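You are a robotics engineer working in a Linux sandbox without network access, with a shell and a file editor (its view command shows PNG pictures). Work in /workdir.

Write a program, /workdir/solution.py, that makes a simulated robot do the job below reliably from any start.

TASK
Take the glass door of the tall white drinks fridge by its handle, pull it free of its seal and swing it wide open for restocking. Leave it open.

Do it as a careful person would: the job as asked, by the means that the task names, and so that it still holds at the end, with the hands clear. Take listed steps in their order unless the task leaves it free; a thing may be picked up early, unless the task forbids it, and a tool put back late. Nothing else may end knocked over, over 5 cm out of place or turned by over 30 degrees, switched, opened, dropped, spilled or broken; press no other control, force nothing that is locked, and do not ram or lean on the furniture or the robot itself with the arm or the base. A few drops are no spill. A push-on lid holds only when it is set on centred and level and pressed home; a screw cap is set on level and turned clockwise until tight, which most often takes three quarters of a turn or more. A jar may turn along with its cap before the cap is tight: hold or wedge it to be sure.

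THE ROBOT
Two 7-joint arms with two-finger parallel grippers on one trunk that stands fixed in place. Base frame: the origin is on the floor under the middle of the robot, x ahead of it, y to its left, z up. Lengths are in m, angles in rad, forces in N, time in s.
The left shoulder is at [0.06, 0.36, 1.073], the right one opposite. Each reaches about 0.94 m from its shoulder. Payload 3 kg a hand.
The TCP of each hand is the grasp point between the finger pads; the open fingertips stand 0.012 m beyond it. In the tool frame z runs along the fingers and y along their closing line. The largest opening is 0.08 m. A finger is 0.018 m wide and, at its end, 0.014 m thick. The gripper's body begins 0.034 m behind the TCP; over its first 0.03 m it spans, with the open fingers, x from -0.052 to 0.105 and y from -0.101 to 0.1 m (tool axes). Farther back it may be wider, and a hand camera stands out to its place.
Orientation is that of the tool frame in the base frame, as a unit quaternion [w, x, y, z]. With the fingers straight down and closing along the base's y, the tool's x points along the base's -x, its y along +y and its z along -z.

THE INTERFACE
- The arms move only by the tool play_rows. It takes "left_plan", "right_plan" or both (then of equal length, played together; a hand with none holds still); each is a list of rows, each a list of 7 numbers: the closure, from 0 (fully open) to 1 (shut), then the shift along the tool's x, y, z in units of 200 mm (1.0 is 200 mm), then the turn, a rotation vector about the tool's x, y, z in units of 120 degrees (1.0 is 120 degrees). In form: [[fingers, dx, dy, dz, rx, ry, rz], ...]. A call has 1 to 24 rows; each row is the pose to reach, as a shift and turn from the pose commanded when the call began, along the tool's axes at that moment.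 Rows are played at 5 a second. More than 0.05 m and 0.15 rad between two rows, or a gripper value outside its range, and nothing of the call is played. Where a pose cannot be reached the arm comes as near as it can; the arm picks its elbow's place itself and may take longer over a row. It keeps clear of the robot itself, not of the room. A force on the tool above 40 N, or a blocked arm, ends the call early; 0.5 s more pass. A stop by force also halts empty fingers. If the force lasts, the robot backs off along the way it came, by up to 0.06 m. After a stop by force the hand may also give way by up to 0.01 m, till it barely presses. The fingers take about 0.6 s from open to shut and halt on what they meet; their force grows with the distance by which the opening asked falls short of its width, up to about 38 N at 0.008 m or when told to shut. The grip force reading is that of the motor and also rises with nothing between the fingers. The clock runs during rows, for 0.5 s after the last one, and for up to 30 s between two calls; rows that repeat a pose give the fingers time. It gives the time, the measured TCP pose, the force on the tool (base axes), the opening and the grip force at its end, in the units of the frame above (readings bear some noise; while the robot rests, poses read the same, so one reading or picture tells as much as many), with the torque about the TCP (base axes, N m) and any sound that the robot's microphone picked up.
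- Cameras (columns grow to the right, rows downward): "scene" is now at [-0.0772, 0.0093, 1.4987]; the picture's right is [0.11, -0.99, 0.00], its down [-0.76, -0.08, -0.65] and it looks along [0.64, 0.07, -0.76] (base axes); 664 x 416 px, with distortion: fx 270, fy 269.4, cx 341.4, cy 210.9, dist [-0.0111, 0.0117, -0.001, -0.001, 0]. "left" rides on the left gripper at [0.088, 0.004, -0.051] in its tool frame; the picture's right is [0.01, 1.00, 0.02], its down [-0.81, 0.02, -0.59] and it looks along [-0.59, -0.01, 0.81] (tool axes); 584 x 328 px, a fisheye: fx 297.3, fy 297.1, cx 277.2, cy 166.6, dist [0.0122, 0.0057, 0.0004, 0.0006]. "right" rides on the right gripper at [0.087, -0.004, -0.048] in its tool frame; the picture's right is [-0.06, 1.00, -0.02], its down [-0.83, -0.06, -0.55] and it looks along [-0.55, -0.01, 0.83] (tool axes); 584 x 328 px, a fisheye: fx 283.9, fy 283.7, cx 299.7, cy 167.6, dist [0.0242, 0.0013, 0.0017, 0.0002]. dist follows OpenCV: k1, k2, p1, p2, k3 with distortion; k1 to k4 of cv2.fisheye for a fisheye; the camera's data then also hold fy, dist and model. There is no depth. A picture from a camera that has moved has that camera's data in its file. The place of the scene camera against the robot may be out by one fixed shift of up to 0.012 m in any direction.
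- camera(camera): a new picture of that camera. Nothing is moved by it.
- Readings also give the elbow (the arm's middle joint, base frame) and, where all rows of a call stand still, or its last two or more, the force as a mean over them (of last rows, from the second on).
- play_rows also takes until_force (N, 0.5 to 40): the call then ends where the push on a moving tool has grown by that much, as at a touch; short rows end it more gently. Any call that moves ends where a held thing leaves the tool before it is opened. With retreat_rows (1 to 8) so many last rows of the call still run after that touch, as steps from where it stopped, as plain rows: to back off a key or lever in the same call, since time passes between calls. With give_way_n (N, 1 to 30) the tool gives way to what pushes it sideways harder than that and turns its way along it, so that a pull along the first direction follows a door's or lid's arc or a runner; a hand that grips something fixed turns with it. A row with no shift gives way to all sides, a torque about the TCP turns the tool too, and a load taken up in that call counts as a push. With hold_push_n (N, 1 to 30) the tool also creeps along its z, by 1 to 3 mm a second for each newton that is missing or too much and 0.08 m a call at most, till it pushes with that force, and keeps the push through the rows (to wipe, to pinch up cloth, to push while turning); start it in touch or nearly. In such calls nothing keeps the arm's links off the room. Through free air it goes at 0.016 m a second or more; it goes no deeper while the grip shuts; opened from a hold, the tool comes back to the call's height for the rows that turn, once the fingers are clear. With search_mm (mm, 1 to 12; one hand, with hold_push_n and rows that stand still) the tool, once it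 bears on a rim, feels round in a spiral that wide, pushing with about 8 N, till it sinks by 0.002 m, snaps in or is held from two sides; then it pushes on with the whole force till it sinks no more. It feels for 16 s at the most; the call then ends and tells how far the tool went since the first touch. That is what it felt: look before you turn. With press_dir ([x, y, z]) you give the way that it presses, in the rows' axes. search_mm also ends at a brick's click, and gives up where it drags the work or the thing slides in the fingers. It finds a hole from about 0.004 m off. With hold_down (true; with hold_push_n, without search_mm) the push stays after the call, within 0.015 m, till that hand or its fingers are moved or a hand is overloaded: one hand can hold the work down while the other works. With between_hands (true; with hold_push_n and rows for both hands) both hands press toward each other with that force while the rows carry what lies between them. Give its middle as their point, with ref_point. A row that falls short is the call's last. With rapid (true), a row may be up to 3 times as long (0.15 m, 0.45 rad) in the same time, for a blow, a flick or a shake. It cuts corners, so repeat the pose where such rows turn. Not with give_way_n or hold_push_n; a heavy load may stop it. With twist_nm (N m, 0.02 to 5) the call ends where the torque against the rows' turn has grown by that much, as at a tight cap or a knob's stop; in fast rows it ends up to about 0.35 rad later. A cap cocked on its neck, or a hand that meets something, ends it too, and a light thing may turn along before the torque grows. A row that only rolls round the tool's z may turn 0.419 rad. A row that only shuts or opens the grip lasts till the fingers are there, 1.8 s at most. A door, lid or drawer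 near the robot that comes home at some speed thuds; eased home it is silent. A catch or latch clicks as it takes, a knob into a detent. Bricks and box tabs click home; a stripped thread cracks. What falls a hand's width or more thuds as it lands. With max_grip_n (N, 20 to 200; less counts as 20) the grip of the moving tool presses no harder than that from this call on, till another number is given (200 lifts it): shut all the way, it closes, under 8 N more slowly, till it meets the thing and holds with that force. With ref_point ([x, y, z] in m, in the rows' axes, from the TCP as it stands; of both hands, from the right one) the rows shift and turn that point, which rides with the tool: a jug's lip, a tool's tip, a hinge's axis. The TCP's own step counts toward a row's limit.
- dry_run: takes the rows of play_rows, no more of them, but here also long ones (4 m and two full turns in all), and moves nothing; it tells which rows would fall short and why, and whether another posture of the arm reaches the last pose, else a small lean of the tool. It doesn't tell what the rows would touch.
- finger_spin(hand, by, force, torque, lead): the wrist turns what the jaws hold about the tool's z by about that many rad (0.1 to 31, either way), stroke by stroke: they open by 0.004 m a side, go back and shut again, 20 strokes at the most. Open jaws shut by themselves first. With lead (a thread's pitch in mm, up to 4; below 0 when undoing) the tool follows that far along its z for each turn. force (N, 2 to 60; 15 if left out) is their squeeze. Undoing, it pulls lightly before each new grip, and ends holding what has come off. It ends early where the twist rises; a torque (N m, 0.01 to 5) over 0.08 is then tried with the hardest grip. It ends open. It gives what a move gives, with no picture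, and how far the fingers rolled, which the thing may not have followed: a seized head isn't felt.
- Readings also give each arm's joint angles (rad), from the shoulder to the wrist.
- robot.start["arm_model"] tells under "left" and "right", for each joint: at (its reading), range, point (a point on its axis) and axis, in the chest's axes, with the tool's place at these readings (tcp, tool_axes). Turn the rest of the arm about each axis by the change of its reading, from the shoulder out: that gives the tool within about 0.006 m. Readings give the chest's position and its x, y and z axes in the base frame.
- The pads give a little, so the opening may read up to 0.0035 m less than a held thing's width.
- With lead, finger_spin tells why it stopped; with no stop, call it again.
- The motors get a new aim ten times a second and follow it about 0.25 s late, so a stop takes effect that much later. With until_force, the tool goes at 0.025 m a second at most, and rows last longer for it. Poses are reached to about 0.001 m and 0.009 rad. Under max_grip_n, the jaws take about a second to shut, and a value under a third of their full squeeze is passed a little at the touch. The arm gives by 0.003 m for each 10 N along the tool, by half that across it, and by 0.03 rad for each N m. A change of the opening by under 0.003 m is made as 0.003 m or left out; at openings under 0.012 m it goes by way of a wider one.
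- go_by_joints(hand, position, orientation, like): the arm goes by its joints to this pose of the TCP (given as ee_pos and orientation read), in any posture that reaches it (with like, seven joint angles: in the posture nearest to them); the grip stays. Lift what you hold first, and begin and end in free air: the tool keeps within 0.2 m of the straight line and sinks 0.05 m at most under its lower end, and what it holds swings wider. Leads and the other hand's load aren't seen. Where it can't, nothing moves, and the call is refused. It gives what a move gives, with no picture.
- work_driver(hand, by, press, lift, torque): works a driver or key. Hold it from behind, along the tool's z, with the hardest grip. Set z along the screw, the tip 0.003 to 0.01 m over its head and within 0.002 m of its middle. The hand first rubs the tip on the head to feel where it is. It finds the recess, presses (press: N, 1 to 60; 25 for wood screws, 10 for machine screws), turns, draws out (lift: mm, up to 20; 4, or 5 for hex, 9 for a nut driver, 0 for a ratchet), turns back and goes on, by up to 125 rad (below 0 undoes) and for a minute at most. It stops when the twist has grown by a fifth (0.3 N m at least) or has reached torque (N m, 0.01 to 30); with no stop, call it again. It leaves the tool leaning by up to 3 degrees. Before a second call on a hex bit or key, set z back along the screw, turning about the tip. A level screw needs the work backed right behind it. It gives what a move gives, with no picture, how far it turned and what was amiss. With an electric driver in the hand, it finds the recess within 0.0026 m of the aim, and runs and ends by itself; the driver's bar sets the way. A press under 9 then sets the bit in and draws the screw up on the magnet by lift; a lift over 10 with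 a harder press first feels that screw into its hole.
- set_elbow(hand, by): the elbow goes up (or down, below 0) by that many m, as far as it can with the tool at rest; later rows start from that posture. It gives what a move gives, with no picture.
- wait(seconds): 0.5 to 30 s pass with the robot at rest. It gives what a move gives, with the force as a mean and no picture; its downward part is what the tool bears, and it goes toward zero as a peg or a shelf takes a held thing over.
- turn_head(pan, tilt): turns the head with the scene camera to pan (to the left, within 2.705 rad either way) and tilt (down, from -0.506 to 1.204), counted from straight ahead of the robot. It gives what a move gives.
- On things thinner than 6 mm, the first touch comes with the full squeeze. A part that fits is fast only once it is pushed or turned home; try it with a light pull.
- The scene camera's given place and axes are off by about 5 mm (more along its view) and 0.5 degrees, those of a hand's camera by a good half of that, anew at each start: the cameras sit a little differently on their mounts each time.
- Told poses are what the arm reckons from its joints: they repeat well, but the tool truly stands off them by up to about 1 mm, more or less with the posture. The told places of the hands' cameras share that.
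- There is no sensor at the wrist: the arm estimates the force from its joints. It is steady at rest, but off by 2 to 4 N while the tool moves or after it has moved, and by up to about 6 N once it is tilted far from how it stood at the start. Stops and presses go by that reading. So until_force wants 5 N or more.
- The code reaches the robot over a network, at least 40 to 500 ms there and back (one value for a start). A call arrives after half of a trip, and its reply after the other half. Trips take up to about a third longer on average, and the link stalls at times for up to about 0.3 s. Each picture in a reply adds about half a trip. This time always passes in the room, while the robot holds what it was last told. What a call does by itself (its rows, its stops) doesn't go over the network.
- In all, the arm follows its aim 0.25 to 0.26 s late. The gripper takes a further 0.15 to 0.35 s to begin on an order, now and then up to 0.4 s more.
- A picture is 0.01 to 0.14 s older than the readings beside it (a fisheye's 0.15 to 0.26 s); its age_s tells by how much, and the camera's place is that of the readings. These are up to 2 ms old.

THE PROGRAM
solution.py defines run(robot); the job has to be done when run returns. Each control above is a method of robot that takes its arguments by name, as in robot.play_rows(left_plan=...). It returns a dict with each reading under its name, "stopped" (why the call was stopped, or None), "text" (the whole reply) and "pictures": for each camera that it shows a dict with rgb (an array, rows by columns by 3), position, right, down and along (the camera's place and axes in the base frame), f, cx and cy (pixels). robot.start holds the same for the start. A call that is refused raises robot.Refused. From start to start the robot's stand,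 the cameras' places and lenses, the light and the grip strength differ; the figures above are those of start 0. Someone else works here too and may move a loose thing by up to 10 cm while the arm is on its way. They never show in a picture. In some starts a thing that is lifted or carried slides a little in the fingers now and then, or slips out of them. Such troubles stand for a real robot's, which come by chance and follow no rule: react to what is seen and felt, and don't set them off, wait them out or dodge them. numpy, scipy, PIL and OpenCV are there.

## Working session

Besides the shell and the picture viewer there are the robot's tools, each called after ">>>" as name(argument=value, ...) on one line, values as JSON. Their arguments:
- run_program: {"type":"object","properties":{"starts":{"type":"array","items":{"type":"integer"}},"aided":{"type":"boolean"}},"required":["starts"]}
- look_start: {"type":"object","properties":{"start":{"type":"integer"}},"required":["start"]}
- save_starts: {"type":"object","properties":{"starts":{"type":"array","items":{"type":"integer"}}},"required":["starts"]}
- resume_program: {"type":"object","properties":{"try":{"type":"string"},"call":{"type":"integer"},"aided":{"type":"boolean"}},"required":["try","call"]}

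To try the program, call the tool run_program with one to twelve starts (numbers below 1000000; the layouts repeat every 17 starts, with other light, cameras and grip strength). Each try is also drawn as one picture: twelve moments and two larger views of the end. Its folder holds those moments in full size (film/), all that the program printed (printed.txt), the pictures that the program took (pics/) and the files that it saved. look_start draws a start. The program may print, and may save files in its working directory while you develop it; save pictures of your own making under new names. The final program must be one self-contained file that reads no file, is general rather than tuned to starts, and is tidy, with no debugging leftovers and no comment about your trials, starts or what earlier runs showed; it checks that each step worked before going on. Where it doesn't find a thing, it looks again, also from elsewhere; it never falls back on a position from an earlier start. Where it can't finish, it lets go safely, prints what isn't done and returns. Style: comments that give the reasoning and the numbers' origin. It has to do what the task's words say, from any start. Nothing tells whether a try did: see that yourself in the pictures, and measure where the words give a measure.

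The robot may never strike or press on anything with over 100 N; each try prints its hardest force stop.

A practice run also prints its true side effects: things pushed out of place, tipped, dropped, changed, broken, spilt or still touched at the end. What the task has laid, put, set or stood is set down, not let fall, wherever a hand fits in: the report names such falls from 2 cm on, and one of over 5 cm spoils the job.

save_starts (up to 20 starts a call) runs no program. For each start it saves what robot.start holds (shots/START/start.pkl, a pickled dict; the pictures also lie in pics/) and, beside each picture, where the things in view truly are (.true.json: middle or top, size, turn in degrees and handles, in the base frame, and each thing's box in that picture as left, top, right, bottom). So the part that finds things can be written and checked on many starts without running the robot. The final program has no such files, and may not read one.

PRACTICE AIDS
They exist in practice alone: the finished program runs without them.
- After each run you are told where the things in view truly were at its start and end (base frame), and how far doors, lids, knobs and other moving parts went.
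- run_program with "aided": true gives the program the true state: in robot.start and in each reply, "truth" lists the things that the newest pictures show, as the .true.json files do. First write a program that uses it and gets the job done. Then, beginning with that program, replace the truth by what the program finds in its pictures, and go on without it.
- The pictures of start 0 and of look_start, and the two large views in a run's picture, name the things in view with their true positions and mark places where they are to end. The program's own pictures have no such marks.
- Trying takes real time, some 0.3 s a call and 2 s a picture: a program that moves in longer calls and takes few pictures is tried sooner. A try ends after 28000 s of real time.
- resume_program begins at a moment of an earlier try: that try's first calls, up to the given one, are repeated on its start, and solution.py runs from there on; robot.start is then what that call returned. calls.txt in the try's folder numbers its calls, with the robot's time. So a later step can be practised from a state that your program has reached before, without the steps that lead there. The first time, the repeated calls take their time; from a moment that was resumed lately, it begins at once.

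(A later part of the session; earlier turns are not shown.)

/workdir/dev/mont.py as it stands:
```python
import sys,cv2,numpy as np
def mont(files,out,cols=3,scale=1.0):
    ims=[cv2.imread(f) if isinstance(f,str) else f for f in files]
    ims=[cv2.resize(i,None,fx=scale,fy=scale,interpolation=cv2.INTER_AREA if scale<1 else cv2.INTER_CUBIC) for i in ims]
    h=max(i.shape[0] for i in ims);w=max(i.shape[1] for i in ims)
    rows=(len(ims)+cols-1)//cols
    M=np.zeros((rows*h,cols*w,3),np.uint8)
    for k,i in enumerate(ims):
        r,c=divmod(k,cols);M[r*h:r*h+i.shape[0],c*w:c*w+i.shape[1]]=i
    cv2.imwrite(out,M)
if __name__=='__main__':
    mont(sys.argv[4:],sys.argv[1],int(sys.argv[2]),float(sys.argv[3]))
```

```bash
cd /workdir; cat > solution.py <<'E'
import numpy as np, cv2
from scipy.spatial.transform import Rotation as Rot
def pose(r,h):
    w,x,y,z=r[h+'_orientation']
    return np.array(r[h+'_ee_pos']),Rot.from_quat([x,y,z,w])
def show(tag,r,h='left'):
    t=[x for x in r.get('truth',[]) if 'door' in x['name']]
    p,R=pose(r,h);z=R.apply([0,0,1])
    print(tag,r['time_s'],r['stopped'],r[h+'_ee_pos'],'yaw %.1f pitch %.1f'%(np.degrees(np.arctan2(z[1],z[0])),-np.degrees(np.arcsin(z[2]))),'q',r[h+'_joint angles'],'el',r[h+'_elbow'],'F',r[h+'_wrist_force'],r[h+'_ft_torque'],r[h+'_opening'],r[h+'_grasp_force'],t[0]['now'] if t else None)
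def play(robot,r,h,poses,g,**kw):
    p0,R0=pose(r,h)
    rows=[[g,*(R0.inv().apply(p-p0)/0.2),*((R0.inv()*R).as_rotvec()/np.radians(120))] for p,R in poses]
    r=robot.play_rows(**{h+'_plan':[[float(v) for v in x] for x in rows]},**kw)
    show('play',r,h)
    return r
def move(robot,r,h,p,R,g=0,step=0.04,**kw):
    p0,R0=pose(r,h)
    w=(R0.inv()*R).as_rotvec()
    n=int(np.ceil(max(np.linalg.norm(p-p0)/step,np.linalg.norm(w)/0.14,1)))
    return play(robot,r,h,[(p0+(p-p0)*k/n,R0*Rot.from_rotvec(w*k/n)) for k in range(1,n+1)],g,**kw)
def level(yaw,pitch=0):
    z=np.array([np.cos(yaw)*np.cos(pitch),np.sin(yaw)*np.cos(pitch),-np.sin(pitch)]);y=-np.array([-np.sin(yaw),np.cos(yaw),0])
    return Rot.from_matrix(np.column_stack([np.cross(y,z),y,z]))
def fk(robot,h,q):
    m=robot.start['arm_model'][h]
    p=np.array(m['tcp']);R=Rot.from_matrix(np.array(m['tool_axes']).T)
    for i in reversed(range(7)):
        T=Rot.from_rotvec(np.array(m['axis'][i])*(q[i]-m['at'][i]))
        p=T.apply(p-m['point'][i])+m['point'][i];R=T*R
    return p+robot.start['chest position'],R
def joints(robot,h,q):
    p,R=fk(robot,h,q);x,y,z,w=R.as_quat()
    r=robot.go_by_joints(hand=h,position=p.tolist(),orientation=[w,x,y,z],like=[float(v) for v in q])
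    show('joints',r,h)
    return r
def run(robot):
    r=robot.start
    t=[x for x in r['truth'] if 'door' in x['name']][0]
    H=np.array(t['handles'][0]);P=np.array(t['pivot'])
    h0=np.arctan2(*(H-P)[1::-1]);a=h0-np.radians(5.2)
    p=r['right_ee_pos'];az=np.arctan2(p[1]+0.36,p[0]-0.06)
    r=joints(robot,'right',[az,-1.2,0,2.6,0,1.74,0])
    for k in np.linspace(az,-1.75,4)[1:]:
        r=joints(robot,'right',[k,-1.2,0,2.6,0,1.74,0])
    r=joints(robot,'right',[-1.75,0,0,2.1,0,1.04,0])
    r=joints(robot,'left',[-1.75,0.92,1.85,2.45,-2.3,0.65,-1.6])
    print(r['text'])
    for pan,tilt in [(-0.25,0.45)]:
        robot.turn_head(pan=pan,tilt=tilt);robot.camera(camera='scene')
    psi,phi=np.radians([15,20])
    def at(th,back=0,side=0):
        R=level(a+th-np.pi/2+psi,phi)
        return np.r_[P[:2]+0.497*np.array([np.cos(h0+th),np.sin(h0+th)]),H[2]+0.08]+R.apply([0,side,0.003-back]),R
    for back,side in [(0.12,-0.12),(0.16,0.08),(0.07,0)]:
        r=move(robot,r,'left',*at(0,back,side));robot.camera(camera='left')
    r=move(robot,r,'left',*at(0),step=0.02,until_force=10);robot.camera(camera='left')
    r=play(robot,r,'left',[pose(r,'left')]*3,1,give_way_n=6);robot.camera(camera='left');robot.camera(camera='scene')
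    print(r['text'])
    end=np.arccos((0.19-P[0])/0.522)-a
    th=0
    for nxt in [*np.radians([5,15,30,45,60]),end]:
        r=play(robot,r,'left',[at(x) for x in np.linspace(th,nxt,11)[1:]],1)
        c=robot.camera(camera='scene');print([x['now'] for x in c['truth'] if 'door' in x['name']],np.degrees(nxt))
        th=nxt
        if r['stopped']:break
    print(r['text'])
    robot.turn_head(pan=0,tilt=1.0);robot.camera(camera='scene')
E
```

```text
(no output)
```

>>> run_program(starts=[0], aided=true)

```text
start 0: the program ran to its end; ended at 48 s after 33 calls; force stops 0; side effects: drinks fridge door is still touched; picture: runs/007_start0/film.png
truly, at the start (base frame, m): drinks fridge door middle [0.676, -0.098, 0.912], turned to 0.0 degrees (shut 0.0, open 105.0); herbal drink bottle middle [0.717, -0.214, 1.176], turned -105.0 degrees; herbal drink bottle middle [0.742, -0.169, 0.936], turned -98.0 degrees; herbal drink bottle middle [0.796, -0.136, 0.936], turned -93.0 degrees; herbal drink bottle middle [0.885, -0.155, 1.176], turned 179.0 degrees; herbal drink bottle middle [0.81, -0.242, 0.936], turned -117.0 degrees
truly, at the end (base frame, m): drinks fridge door middle [0.361, -0.071, 0.912], turned to 75.7 degrees (shut 0.0, open 105.0)
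truly, parts that move: drinks fridge door turns from 0 (shut) to 105 (open) degrees: 0 at the start, 0 to 75.7 on the way, 75.7 at the end
.0]
right_opening: 0.0801
right_grasp_force: 0.1
right_joint angles: [-1.665, 0.002, -0.086, 2.096, 0.0, 1.045, -0.002]
right_elbow: [0.045, -0.442, 1.3889]
left joints allow a turn about the tool's z of: [2.793, -4.189]
chest position: [-0.0, -0.0, 1.073]
chest axes: [[1.0, 0.0, 0.0], [0.0, 1.0, 0.0001], [0.0, -0.0001, 1.0]]
head pan, tilt: [-0.251, 0.452]
play 32.4 None [0.7446, 0.1467, 1.0374] yaw -18.6 pitch 20.0 q [-0.927, 1.133, 1.403, 1.943, -2.595, 0.565, -1.559] el [0.3, 0.5451, 1.1939] F [2.3, -2.7, -1.1] [-0.05, -0.05, 0.33] 0.0179 37.9 5.0
[5.0] 5.0
play 35.1 None [0.6656, 0.182, 1.0377] yaw -9.1 pitch 20.1 q [-1.173, 1.052, 1.543, 2.304, -2.599, 0.834, -1.4] el [0.2431, 0.5819, 1.2282] F [1.8, -5.8, 0.4] [0.08, -0.36, 0.32] 0.0179 37.8 14.9
[14.9] 14.999999999999998
play 37.8 None [0.5381, 0.2087, 1.0375] yaw 5.6 pitch 19.9 q [-1.445, 0.988, 1.84, 2.747, -2.419, 1.253, -1.208] el [0.171, 0.6001, 1.2649] F [2.1, -7.5, 0.7] [-0.21, 0.05, -0.17] 0.0179 37.9 30.0
[30.0] 29.999999999999996
play 41.0 None [0.4093, 0.2014, 1.0375] yaw 20.8 pitch 20.1 q [-1.667, 0.707, 2.484, 2.946, -1.78, 1.428, -0.873] el [0.0951, 0.5201, 1.3561] F [2.5, -8.8, 0.7] [-0.25, -0.21, 0.45] 0.0179 37.8 44.9
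[44.9] 45.0
play 43.8 None [0.2858, 0.1607, 1.0374] yaw 36.2 pitch 19.9 q [-1.04, 0.578, 2.44, 2.798, -1.175, 1.904, -0.543] el [0.167, 0.4361, 1.3719] F [0.9, -1.4, 5.4] [-0.36, -0.25, 0.26] 0.0179 37.8 59.9
[59.9] 59.99999999999999
play 46.5 None [0.1721, 0.0852, 1.0373] yaw 52.0 pitch 19.9 q [-0.794, 0.115, 2.428, 2.435, -0.63, 1.923, -0.393] el [0.08, 0.304, 1.394] F [0.2, -1.3, 7.1] [0.04, 0.01, 0.3] 0.0179 37.7 75.7
[75.7] 75.75527481868063
time_s: 46.5
left_ee_pos: [0.1721, 0.0852, 1.0373]
left_orientation: [-0.252, 0.736, 0.359, 0.516]
left_wrist_force: [0.2, -1.3, 7.1]
left_ft_torque: [0.04, 0.01, 0.3]
left_opening: 0.0179
left_grasp_force: 37.7
left_joint angles: [-0.794, 0.115, 2.428, 2.435, -0.63, 1.923, -0.393]
left_elbow: [0.08, 0.304, 1.394]
right_ee_pos: [-0.037, -0.8954, 1.0598]
right_orientation: [-0.001, 0.767, 0.641, 0.001]
right_wrist_force: [0.8, 0.2, -1.2]
right_ft_torque: [-0.09, 0.12, -0.03]
right_opening: 0.0801
right_grasp_force: 0.0
right_joint angles: [-1.663, 0.002, -0.086, 2.096, 0.0, 1.045, -0.002]
right_elbow: [0.045, -0.442, 1.3889]
left joints allow a turn about the tool's z of: [4.712, -2.443]
chest position: [-0.0, 0.0002, 1.073]
chest axes: [[1.0, 0.0, 0.0], [0.0, 1.0, -0.0001], [0.0, 0.0001, 1.0]]
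head pan, tilt: [-0.251, 0.452]
```

```bash
cd /workdir; d=$(ls -d runs/* | tail -1); echo $d; grep -v '^right_\|^chest\|^left_' $d/printed.txt
```

```text
runs/007_start0
joints 2.6 None [0.2076, -0.2433, 1.204] yaw 19.2 pitch 89.9 q [0.656, -1.199, 0.005, 2.601, 0.005, 1.738, -0.01] el [-0.1502, -0.5209, 1.2651] F [1.4, 1.6, 1.4] [-0.16, 0.22, -0.09] 0.0801 0.0 0.0
joints 4.7 None [0.2461, -0.3862, 1.2044] yaw 59.6 pitch 89.7 q [-0.136, -1.199, -0.003, 2.599, 0.0, 1.742, -0.002] el [-0.202, -0.324, 1.2651] F [-1.2, 1.8, 0.8] [-0.24, -0.01, -0.16] 0.0801 0.1 0.0
joints 6.8 None [0.1704, -0.5126, 1.2044] yaw -27.0 pitch 89.7 q [-0.969, -1.203, 0.01, 2.601, 0.012, 1.738, -0.021] el [-0.089, -0.1409, 1.264] F [2.2, 1.0, 0.6] [-0.09, 0.28, -0.05] 0.0801 0.2 0.0
joints 8.8 None [0.0261, -0.5446, 1.2042] yaw -50.1 pitch 89.9 q [-1.738, -1.201, -0.009, 2.601, -0.007, 1.742, 0.007] el [0.1027, -0.099, 1.2639] F [2.4, -1.4, 2.2] [0.18, 0.2, -0.05] 0.0801 0.1 0.0
joints 11.5 None [-0.0368, -0.8956, 1.0597] yaw 84.9 pitch 89.8 q [-1.665, 0.003, -0.084, 2.094, 0.0, 1.047, 0.0] el [0.045, -0.442, 1.3889] F [-0.9, 1.3, 2.5] [-0.11, 0.01, -0.04] 0.0801 0.0 0.0
joints 16.2 None [0.6219, 0.3341, 1.1204] yaw 0.6 pitch 22.3 q [-1.758, 0.897, 1.854, 2.447, -2.302, 0.637, -1.583] el [0.095, 0.6032, 1.288] F [2.1, -2.8, -1.9] [-0.15, -0.14, 0.06] 0.0801 0.0 0.0
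time_s: 16.2
head pan, tilt: [0.106, 0.867]
play 19.9 None [0.7276, 0.2787, 1.0784] yaw -23.9 pitch 19.9 q [-1.232, 1.065, 1.429, 1.963, -2.466, 0.204, -1.744] el [0.231, 0.599, 1.2162] F [1.4, -0.3, -0.2] [-0.01, -0.13, -0.25] 0.0801 0.1 0.0
play 22.5 None [0.6105, 0.1129, 1.093] yaw -24.3 pitch 20.2 q [-1.194, 1.018, 1.676, 2.337, -2.477, 0.639, -1.529] el [0.2341, 0.575, 1.247] F [2.4, -2.0, -1.4] [-0.16, -0.23, -0.1] 0.0801 0.1 0.0
play 23.9 None [0.7215, 0.149, 1.0596] yaw -24.1 pitch 19.8 q [-1.0, 1.114, 1.447, 1.988, -2.55, 0.463, -1.623] el [0.2839, 0.5579, 1.2029] F [1.4, -0.5, -1.1] [0.03, -0.06, -0.25] 0.0801 0.1 0.0
play 27.4 None [0.7817, 0.125, 1.0374] yaw -24.0 pitch 19.9 q [-0.794, 1.194, 1.346, 1.733, -2.541, 0.421, -1.688] el [0.328, 0.5181, 1.1721] F [1.9, -0.8, -0.4] [-0.23, 0.19, -0.02] 0.0801 0.0 0.0
play 29.6 None [0.781, 0.1242, 1.0373] yaw -24.0 pitch 19.9 q [-0.792, 1.194, 1.347, 1.735, -2.543, 0.421, -1.686] el [0.328, 0.5181, 1.1721] F [1.2, -2.9, 0.1] [0.02, 0.32, -0.21] 0.0179 38.3 0.0
time_s: 29.6
left joints allow a turn about the tool's z of: [2.793, -4.189]
head pan, tilt: [-0.251, 0.452]
play 32.4 None [0.7446, 0.1467, 1.0374] yaw -18.6 pitch 20.0 q [-0.927, 1.133, 1.403, 1.943, -2.595, 0.565, -1.559] el [0.3, 0.5451, 1.1939] F [2.3, -2.7, -1.1] [-0.05, -0.05, 0.33] 0.0179 37.9 5.0
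[5.0] 5.0
play 35.1 None [0.6656, 0.182, 1.0377] yaw -9.1 pitch 20.1 q [-1.173, 1.052, 1.543, 2.304, -2.599, 0.834, -1.4] el [0.2431, 0.5819, 1.2282] F [1.8, -5.8, 0.4] [0.08, -0.36, 0.32] 0.0179 37.8 14.9
[14.9] 14.999999999999998
play 37.8 None [0.5381, 0.2087, 1.0375] yaw 5.6 pitch 19.9 q [-1.445, 0.988, 1.84, 2.747, -2.419, 1.253, -1.208] el [0.171, 0.6001, 1.2649] F [2.1, -7.5, 0.7] [-0.21, 0.05, -0.17] 0.0179 37.9 30.0
[30.0] 29.999999999999996
play 41.0 None [0.4093, 0.2014, 1.0375] yaw 20.8 pitch 20.1 q [-1.667, 0.707, 2.484, 2.946, -1.78, 1.428, -0.873] el [0.0951, 0.5201, 1.3561] F [2.5, -8.8, 0.7] [-0.25, -0.21, 0.45] 0.0179 37.8 44.9
[44.9] 45.0
play 43.8 None [0.2858, 0.1607, 1.0374] yaw 36.2 pitch 19.9 q [-1.04, 0.578, 2.44, 2.798, -1.175, 1.904, -0.543] el [0.167, 0.4361, 1.3719] F [0.9, -1.4, 5.4] [-0.36, -0.25, 0.26] 0.0179 37.8 59.9
[59.9] 59.99999999999999
play 46.5 None [0.1721, 0.0852, 1.0373] yaw 52.0 pitch 19.9 q [-0.794, 0.115, 2.428, 2.435, -0.63, 1.923, -0.393] el [0.08, 0.304, 1.394] F [0.2, -1.3, 7.1] [0.04, 0.01, 0.3] 0.0179 37.7 75.7
[75.7] 75.75527481868063
time_s: 46.5
left joints allow a turn about the tool's z of: [4.712, -2.443]
head pan, tilt: [-0.251, 0.452]
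```

```bash
cd /workdir; d=runs/007_start0; tail -5 $d/calls.txt | cut -c1-150; python3 dev/mont.py pics/a.png 2 1.1 $(ls $d/pics/*left.png | tail -5) $(ls $d/pics/*scene.png | sed -n '2p') $(ls $d/pics/*scene.png | tail -2)
```

```text
29 43.9 s camera
30 46.5 s play_rows
31 46.5 s camera
32 48.0 s turn_head
33 48.1 s camera
```

View /workdir/pics/a.png

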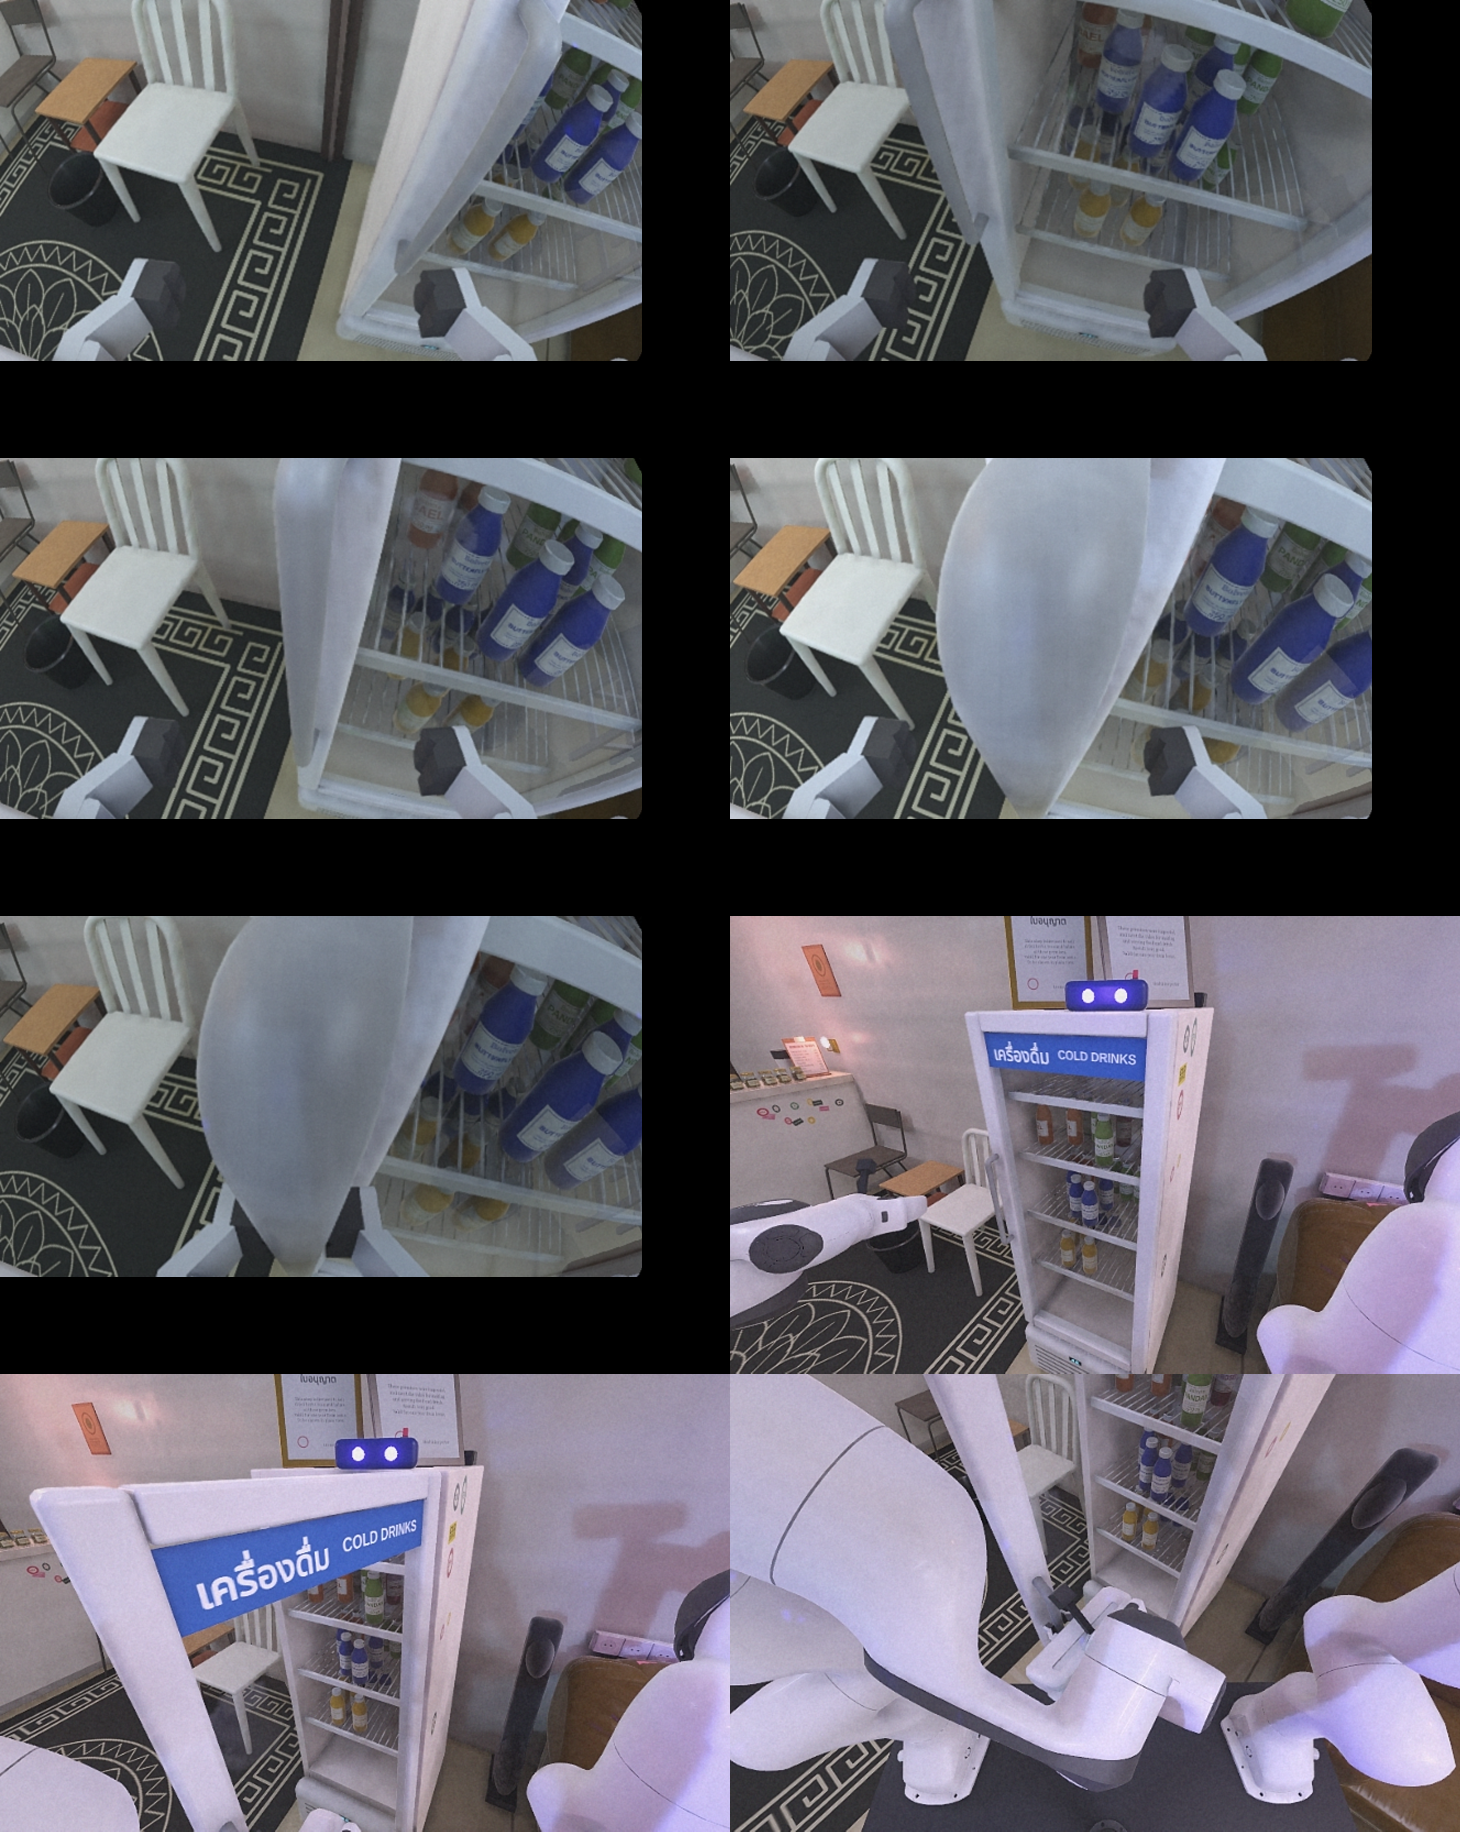

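```bash
cd /workdir; cp solution.py dev/aided1.py; python3 - <<'E'
s=open('/workdir/dev/aided1.py').read()
head=s[:s.index('def run(')]
open('/workdir/dev/head.py','w').write(head)
open('/workdir/solution.py','w').write(head+'''
def run(robot):
    r=robot.wait(seconds=0.5)
    H=np.array([0.779,0.125,0.958]);P=np.array([0.502,-0.288,0])
    h0=np.arctan2(*(H-P)[1::-1]);a=h0-np.radians(5.2)
    psi,phi=np.radians([15,20])
    def at(th,back=0,side=0):
        R=level(a+th-np.pi/2+psi,phi)
        return np.r_[P[:2]+0.497*np.array([np.cos(h0+th),np.sin(h0+th)]),H[2]+0.08]+R.apply([0,side,0.003-back]),R
    for th in np.arange(76.5,88,0.5):
        r=play(robot,r,'left',[at(np.radians(th))]*2,1,until_force=10)
        if r['stopped'] or np.hypot(*r['left_wrist_force'][:2])>12:break
    print(r['text'])
    robot.camera(camera='scene')
    th=np.radians(th-1.5)
    r=play(robot,r,'left',[at(th)]*2,1)
    r=play(robot,r,'left',[at(th)]*2,0)
    r=move(robot,r,'left',*at(th,0.06),step=0.02)
    robot.camera(camera='left');robot.camera(camera='scene')
    show('w',robot.wait(seconds=10));robot.camera(camera='scene')
''')
E
```

```text
(no output)
```

>>> resume_program(try="runs/007_start0", call=33, aided=true)

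```text
start 0: the program ran to its end; ended at 72 s after 17 calls; force stops 0; side effects: none; picture: runs/008_start0/film.png
truly, at the start (base frame, m): drinks fridge door middle [0.676, -0.098, 0.912], turned to 0.0 degrees (shut 0.0, open 105.0); herbal drink bottle middle [0.717, -0.214, 1.176], turned -105.0 degrees; herbal drink bottle middle [0.742, -0.169, 0.936], turned -98.0 degrees; herbal drink bottle middle [0.796, -0.136, 0.936], turned -93.0 degrees; herbal drink bottle middle [0.885, -0.155, 1.176], turned 179.0 degrees; herbal drink bottle middle [0.81, -0.242, 0.936], turned -117.0 degrees
truly, at the end (base frame, m): drinks fridge door middle [0.351, -0.078, 0.912], turned to 78.5 degrees (shut 0.0, open 105.0)
truly, parts that move: drinks fridge door turns from 0 (shut) to 105 (open) degrees: 0 at the start, 0 to 79.7 on the way, 78.5 at the end
888, 1.392] F [-5.4, 3.3, 15.3] [0.24, -0.26, 0.04] 0.0179 38.3 78.0
play 54.1 None [0.1538, 0.0681, 1.0375] yaw 54.2 pitch 20.1 q [-0.771, 0.033, 2.423, 2.36, -0.553, 1.929, -0.394] el [0.061, 0.285, 1.3909] F [-8.2, 4.1, 15.3] [0.27, 0.02, -0.16] 0.0179 38.8 78.5
play 55.1 None [0.1509, 0.0649, 1.0374] yaw 54.7 pitch 20.0 q [-0.768, 0.017, 2.421, 2.346, -0.539, 1.932, -0.396] el [0.0572, 0.2809, 1.3901] F [-7.7, 6.7, 20.9] [0.11, 0.05, -0.06] 0.0179 37.6 79.0
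play 56.0 None [0.1475, 0.0618, 1.0373] yaw 55.6 pitch 20.0 q [-0.766, -0.002, 2.419, 2.33, -0.522, 1.934, -0.398] el [0.053, 0.278, 1.3892] F [-9.1, 7.3, 19.1] [0.04, 0.0, -0.19] 0.0179 38.3 79.5
play 57.0 None [0.1469, 0.061, 1.0372] yaw 55.7 pitch 20.0 q [-0.764, -0.007, 2.417, 2.323, -0.517, 1.936, -0.398] el [0.0519, 0.2759, 1.3889] F [-5.1, 12.8, 20.7] [0.27, 0.01, -0.26] 0.0179 38.4 79.7
time_s: 57.0
left_ee_pos: [0.1469, 0.061, 1.0372]
left_orientation: [-0.268, 0.724, 0.383, 0.507]
left_wrist_force: [-5.1, 12.8, 20.7]
left_ft_torque: [0.27, 0.01, -0.26]
left_opening: 0.0179
left_grasp_force: 38.4
left_joint angles: [-0.764, -0.007, 2.417, 2.323, -0.517, 1.936, -0.398]
left_elbow: [0.0519, 0.2759, 1.3889]
right_ee_pos: [-0.0375, -0.8951, 1.06]
right_orientation: [0.0, 0.767, 0.641, 0.001]
right_wrist_force: [0.2, 1.0, 0.6]
right_ft_torque: [-0.18, 0.07, 0.01]
right_opening: 0.0801
right_grasp_force: 0.0
right_joint angles: [-1.663, 0.002, -0.086, 2.096, 0.0, 1.045, -0.002]
right_elbow: [0.0451, -0.442, 1.3891]
left joints allow a turn about the tool's z of: [3.142, -2.443]
chest position: [-0.0004, 0.0005, 1.073]
chest axes: [[1.0, 0.0, 0.0004], [0.0, 1.0, -0.0004], [-0.0004, 0.0004, 1.0]]
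head pan, tilt: [0.0, 0.998]
play 58.1 None [0.1521, 0.0663, 1.0373] yaw 54.9 pitch 20.0 q [-0.763, 0.021, 2.412, 2.349, -0.541, 1.932, -0.394] el [0.0578, 0.2821, 1.39] F [-12.3, 8.7, 24.1] [0.28, -0.18, 0.1] 0.0179 38.0 78.8
play 59.5 None [0.1572, 0.0655, 1.0313] yaw 54.5 pitch 20.2 q [-0.763, 0.012, 2.402, 2.358, -0.55, 1.908, -0.396] el [0.0569, 0.2801, 1.3898] F [0.1, -2.2, -2.5] [0.05, -0.13, 0.18] 0.0798 0.1 78.5
play 60.9 None [0.1208, 0.0216, 1.0582] yaw 54.1 pitch 19.9 q [-0.714, -0.103, 2.414, 2.176, -0.478, 1.991, -0.463] el [0.0248, 0.257, 1.3811] F [0.5, -0.2, -2.6] [0.09, 0.05, -0.19] 0.0798 0.1 78.5
w 71.7 None [0.1212, 0.0218, 1.058] yaw 54.2 pitch 19.9 q [-0.714, -0.103, 2.414, 2.178, -0.48, 1.99, -0.463] el [0.0248, 0.257, 1.3811] F [0.4, -0.3, -2.8] [0.11, 0.04, -0.18] 0.0798 0.0 78.5
```

```bash
cd /workdir; d=$(ls -d runs/* | tail -1); echo $d; grep -v '^right_\|^chest\|^left_' $d/printed.txt; python3 dev/mont.py pics/a.png 2 1.1 $(ls $d/pics/*.png | tail -4)
```

```text
runs/008_start0
play 50.2 None [0.1668, 0.0806, 1.0375] yaw 52.7 pitch 19.7 q [-0.787, 0.091, 2.428, 2.416, -0.609, 1.925, -0.393] el [0.0752, 0.298, 1.3931] F [0.7, -0.8, 13.2] [-0.1, 0.13, 0.43] 0.0179 38.4 76.5
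play 51.2 None [0.1632, 0.0771, 1.0374] yaw 52.9 pitch 19.9 q [-0.78, 0.077, 2.426, 2.402, -0.595, 1.925, -0.393] el [0.0711, 0.2947, 1.393] F [-1.2, 2.5, 10.6] [0.1, -0.16, 0.36] 0.0179 37.7 77.0
play 52.2 None [0.1602, 0.0739, 1.0373] yaw 53.2 pitch 20.0 q [-0.777, 0.065, 2.424, 2.389, -0.583, 1.925, -0.394] el [0.068, 0.292, 1.392] F [-2.9, 1.2, 10.2] [0.17, -0.41, 0.05] 0.0179 37.9 77.5
play 53.1 None [0.1569, 0.0712, 1.0374] yaw 53.8 pitch 20.0 q [-0.773, 0.049, 2.424, 2.375, -0.569, 1.927, -0.394] el [0.065, 0.2888, 1.392] F [-5.4, 3.3, 15.3] [0.24, -0.26, 0.04] 0.0179 38.3 78.0
play 54.1 None [0.1538, 0.0681, 1.0375] yaw 54.2 pitch 20.1 q [-0.771, 0.033, 2.423, 2.36, -0.553, 1.929, -0.394] el [0.061, 0.285, 1.3909] F [-8.2, 4.1, 15.3] [0.27, 0.02, -0.16] 0.0179 38.8 78.5
play 55.1 None [0.1509, 0.0649, 1.0374] yaw 54.7 pitch 20.0 q [-0.768, 0.017, 2.421, 2.346, -0.539, 1.932, -0.396] el [0.0572, 0.2809, 1.3901] F [-7.7, 6.7, 20.9] [0.11, 0.05, -0.06] 0.0179 37.6 79.0
play 56.0 None [0.1475, 0.0618, 1.0373] yaw 55.6 pitch 20.0 q [-0.766, -0.002, 2.419, 2.33, -0.522, 1.934, -0.398] el [0.053, 0.278, 1.3892] F [-9.1, 7.3, 19.1] [0.04, 0.0, -0.19] 0.0179 38.3 79.5
play 57.0 None [0.1469, 0.061, 1.0372] yaw 55.7 pitch 20.0 q [-0.764, -0.007, 2.417, 2.323, -0.517, 1.936, -0.398] el [0.0519, 0.2759, 1.3889] F [-5.1, 12.8, 20.7] [0.27, 0.01, -0.26] 0.0179 38.4 79.7
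time_s: 57.0
left joints allow a turn about the tool's z of: [3.142, -2.443]
head pan, tilt: [0.0, 0.998]
play 58.1 None [0.1521, 0.0663, 1.0373] yaw 54.9 pitch 20.0 q [-0.763, 0.021, 2.412, 2.349, -0.541, 1.932, -0.394] el [0.0578, 0.2821, 1.39] F [-12.3, 8.7, 24.1] [0.28, -0.18, 0.1] 0.0179 38.0 78.8
play 59.5 None [0.1572, 0.0655, 1.0313] yaw 54.5 pitch 20.2 q [-0.763, 0.012, 2.402, 2.358, -0.55, 1.908, -0.396] el [0.0569, 0.2801, 1.3898] F [0.1, -2.2, -2.5] [0.05, -0.13, 0.18] 0.0798 0.1 78.5
play 60.9 None [0.1208, 0.0216, 1.0582] yaw 54.1 pitch 19.9 q [-0.714, -0.103, 2.414, 2.176, -0.478, 1.991, -0.463] el [0.0248, 0.257, 1.3811] F [0.5, -0.2, -2.6] [0.09, 0.05, -0.19] 0.0798 0.1 78.5
w 71.7 None [0.1212, 0.0218, 1.058] yaw 54.2 pitch 19.9 q [-0.714, -0.103, 2.414, 2.178, -0.48, 1.99, -0.463] el [0.0248, 0.257, 1.3811] F [0.4, -0.3, -2.8] [0.11, 0.04, -0.18] 0.0798 0.0 78.5
```

View /workdir/pics/a.png

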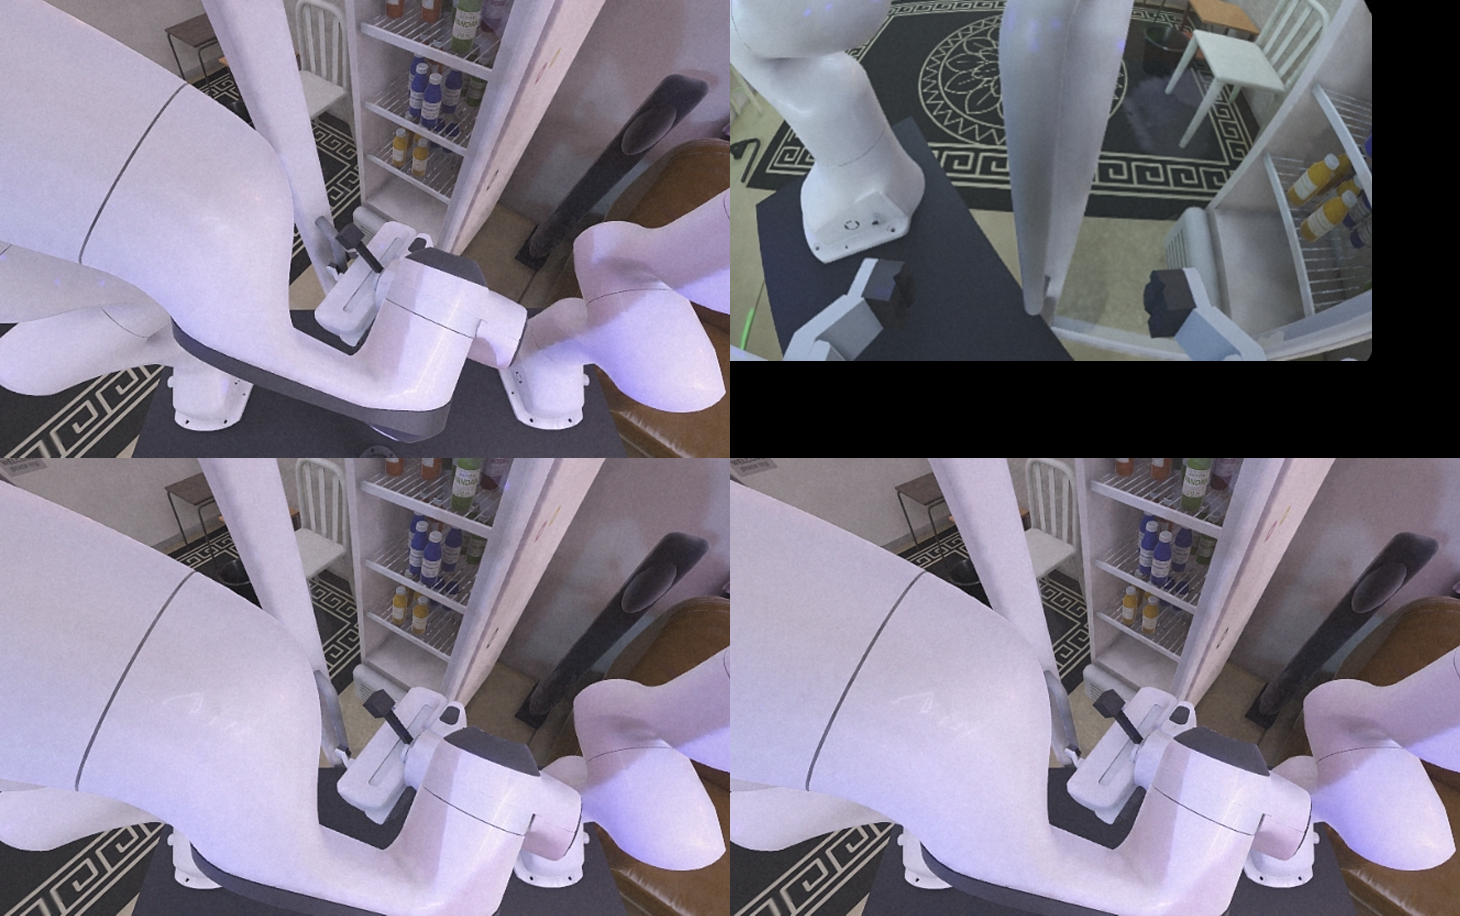

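```bash
cd /workdir; cat dev/head.py > solution.py; cat >> solution.py <<'E'
import json
def run(robot):
    r=robot.start
    t=[x for x in r['truth'] if 'door' in x['name']][0]
    json.dump(t,open('truth.json','w'))
    rng=np.random.default_rng(int(r['left_ee_pos'][0]*1e4))
    H=np.array(t['handles'][0]);P=np.array(t['pivot'])
    h0=np.arctan2(*(H-P)[1::-1]);a=h0-np.radians(5.2)
    end=np.arccos((0.175-P[0])/0.522)-a
    err=rng.normal(0,0.003,3);eyaw=np.radians(rng.choice([-2.5,2.5]))
    print('err',err,np.degrees(eyaw),'end',np.degrees(end))
    H=H+err;h0+=eyaw;a+=eyaw;P[:2]=H[:2]-0.497*np.array([np.cos(h0),np.sin(h0)])
    p=r['right_ee_pos'];az=np.arctan2(p[1]+0.36,p[0]-0.06)
    r=joints(robot,'right',[az,-1.2,0,2.6,0,1.74,0])
    for k in np.linspace(az,-1.75,3)[1:]:
        r=joints(robot,'right',[k,-1.2,0,2.6,0,1.74,0])
    r=joints(robot,'right',[-1.75,0.3,0,1.6,0,1.24,0])
    r=joints(robot,'left',[-1.8,0.92,1.95,2.55,-2.3,0.7,-1.6])
    robot.turn_head(pan=-0.25,tilt=0.3);robot.camera(camera='scene')
    psi,phi=np.radians([18,20])
    def at(th,back=0,side=0,up=0):
        R=level(a+th-np.pi/2+psi,phi)
        return np.r_[P[:2]+0.497*np.array([np.cos(h0+th),np.sin(h0+th)]),H[2]+0.09+up]+R.apply([0,side,0.005-back]),R
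    for back,side,up in [(0.13,-0.12,0.04),(0.15,0.09,0.04),(0.09,0,0.02)]:
        p,R=at(0,back,side,up)
        r=move(robot,r,'left',p+rng.normal(0,0.008,3),R);robot.camera(camera='left')
    r=move(robot,r,'left',*at(0,0.04),step=0.02)
    r=move(robot,r,'left',*at(0),step=0.02,until_force=10)
    r=play(robot,r,'left',[pose(r,'left')]*3,1,give_way_n=6)
    th=0
    for nxt in [*np.radians([4,18,32,46,60]),end-0.07]:
        p,R=pose(r,'left');c=p+at(th)[1].apply(at(0)[1].inv().apply(P-at(0)[0]))
        poses=[(c+Rot.from_euler('z',x).apply(p-c),Rot.from_euler('z',x)*R) for x in np.linspace(0,nxt-th,9)[1:]]
        r=play(robot,r,'left',poses,1,give_way_n=8)
        print('   aim',np.degrees(nxt))
        if 0.5<nxt<0.6 or nxt<0.1:robot.camera(camera='scene')
        th=nxt
        if r['stopped']:break
    print(r['text'])
    r=play(robot,r,'left',[pose(r,'left')],0)
    p,R=pose(r,'left')
    r=move(robot,r,'left',p-R.apply([0,0,0.045]),R,step=0.015)
    r=move(robot,r,'left',np.array([0.03,-0.13,1.08]),level(*np.radians([50,55])),step=0.015)
    robot.camera(camera='scene')
E
cp solution.py dev/aided2.py
```

```text
(no output)
```

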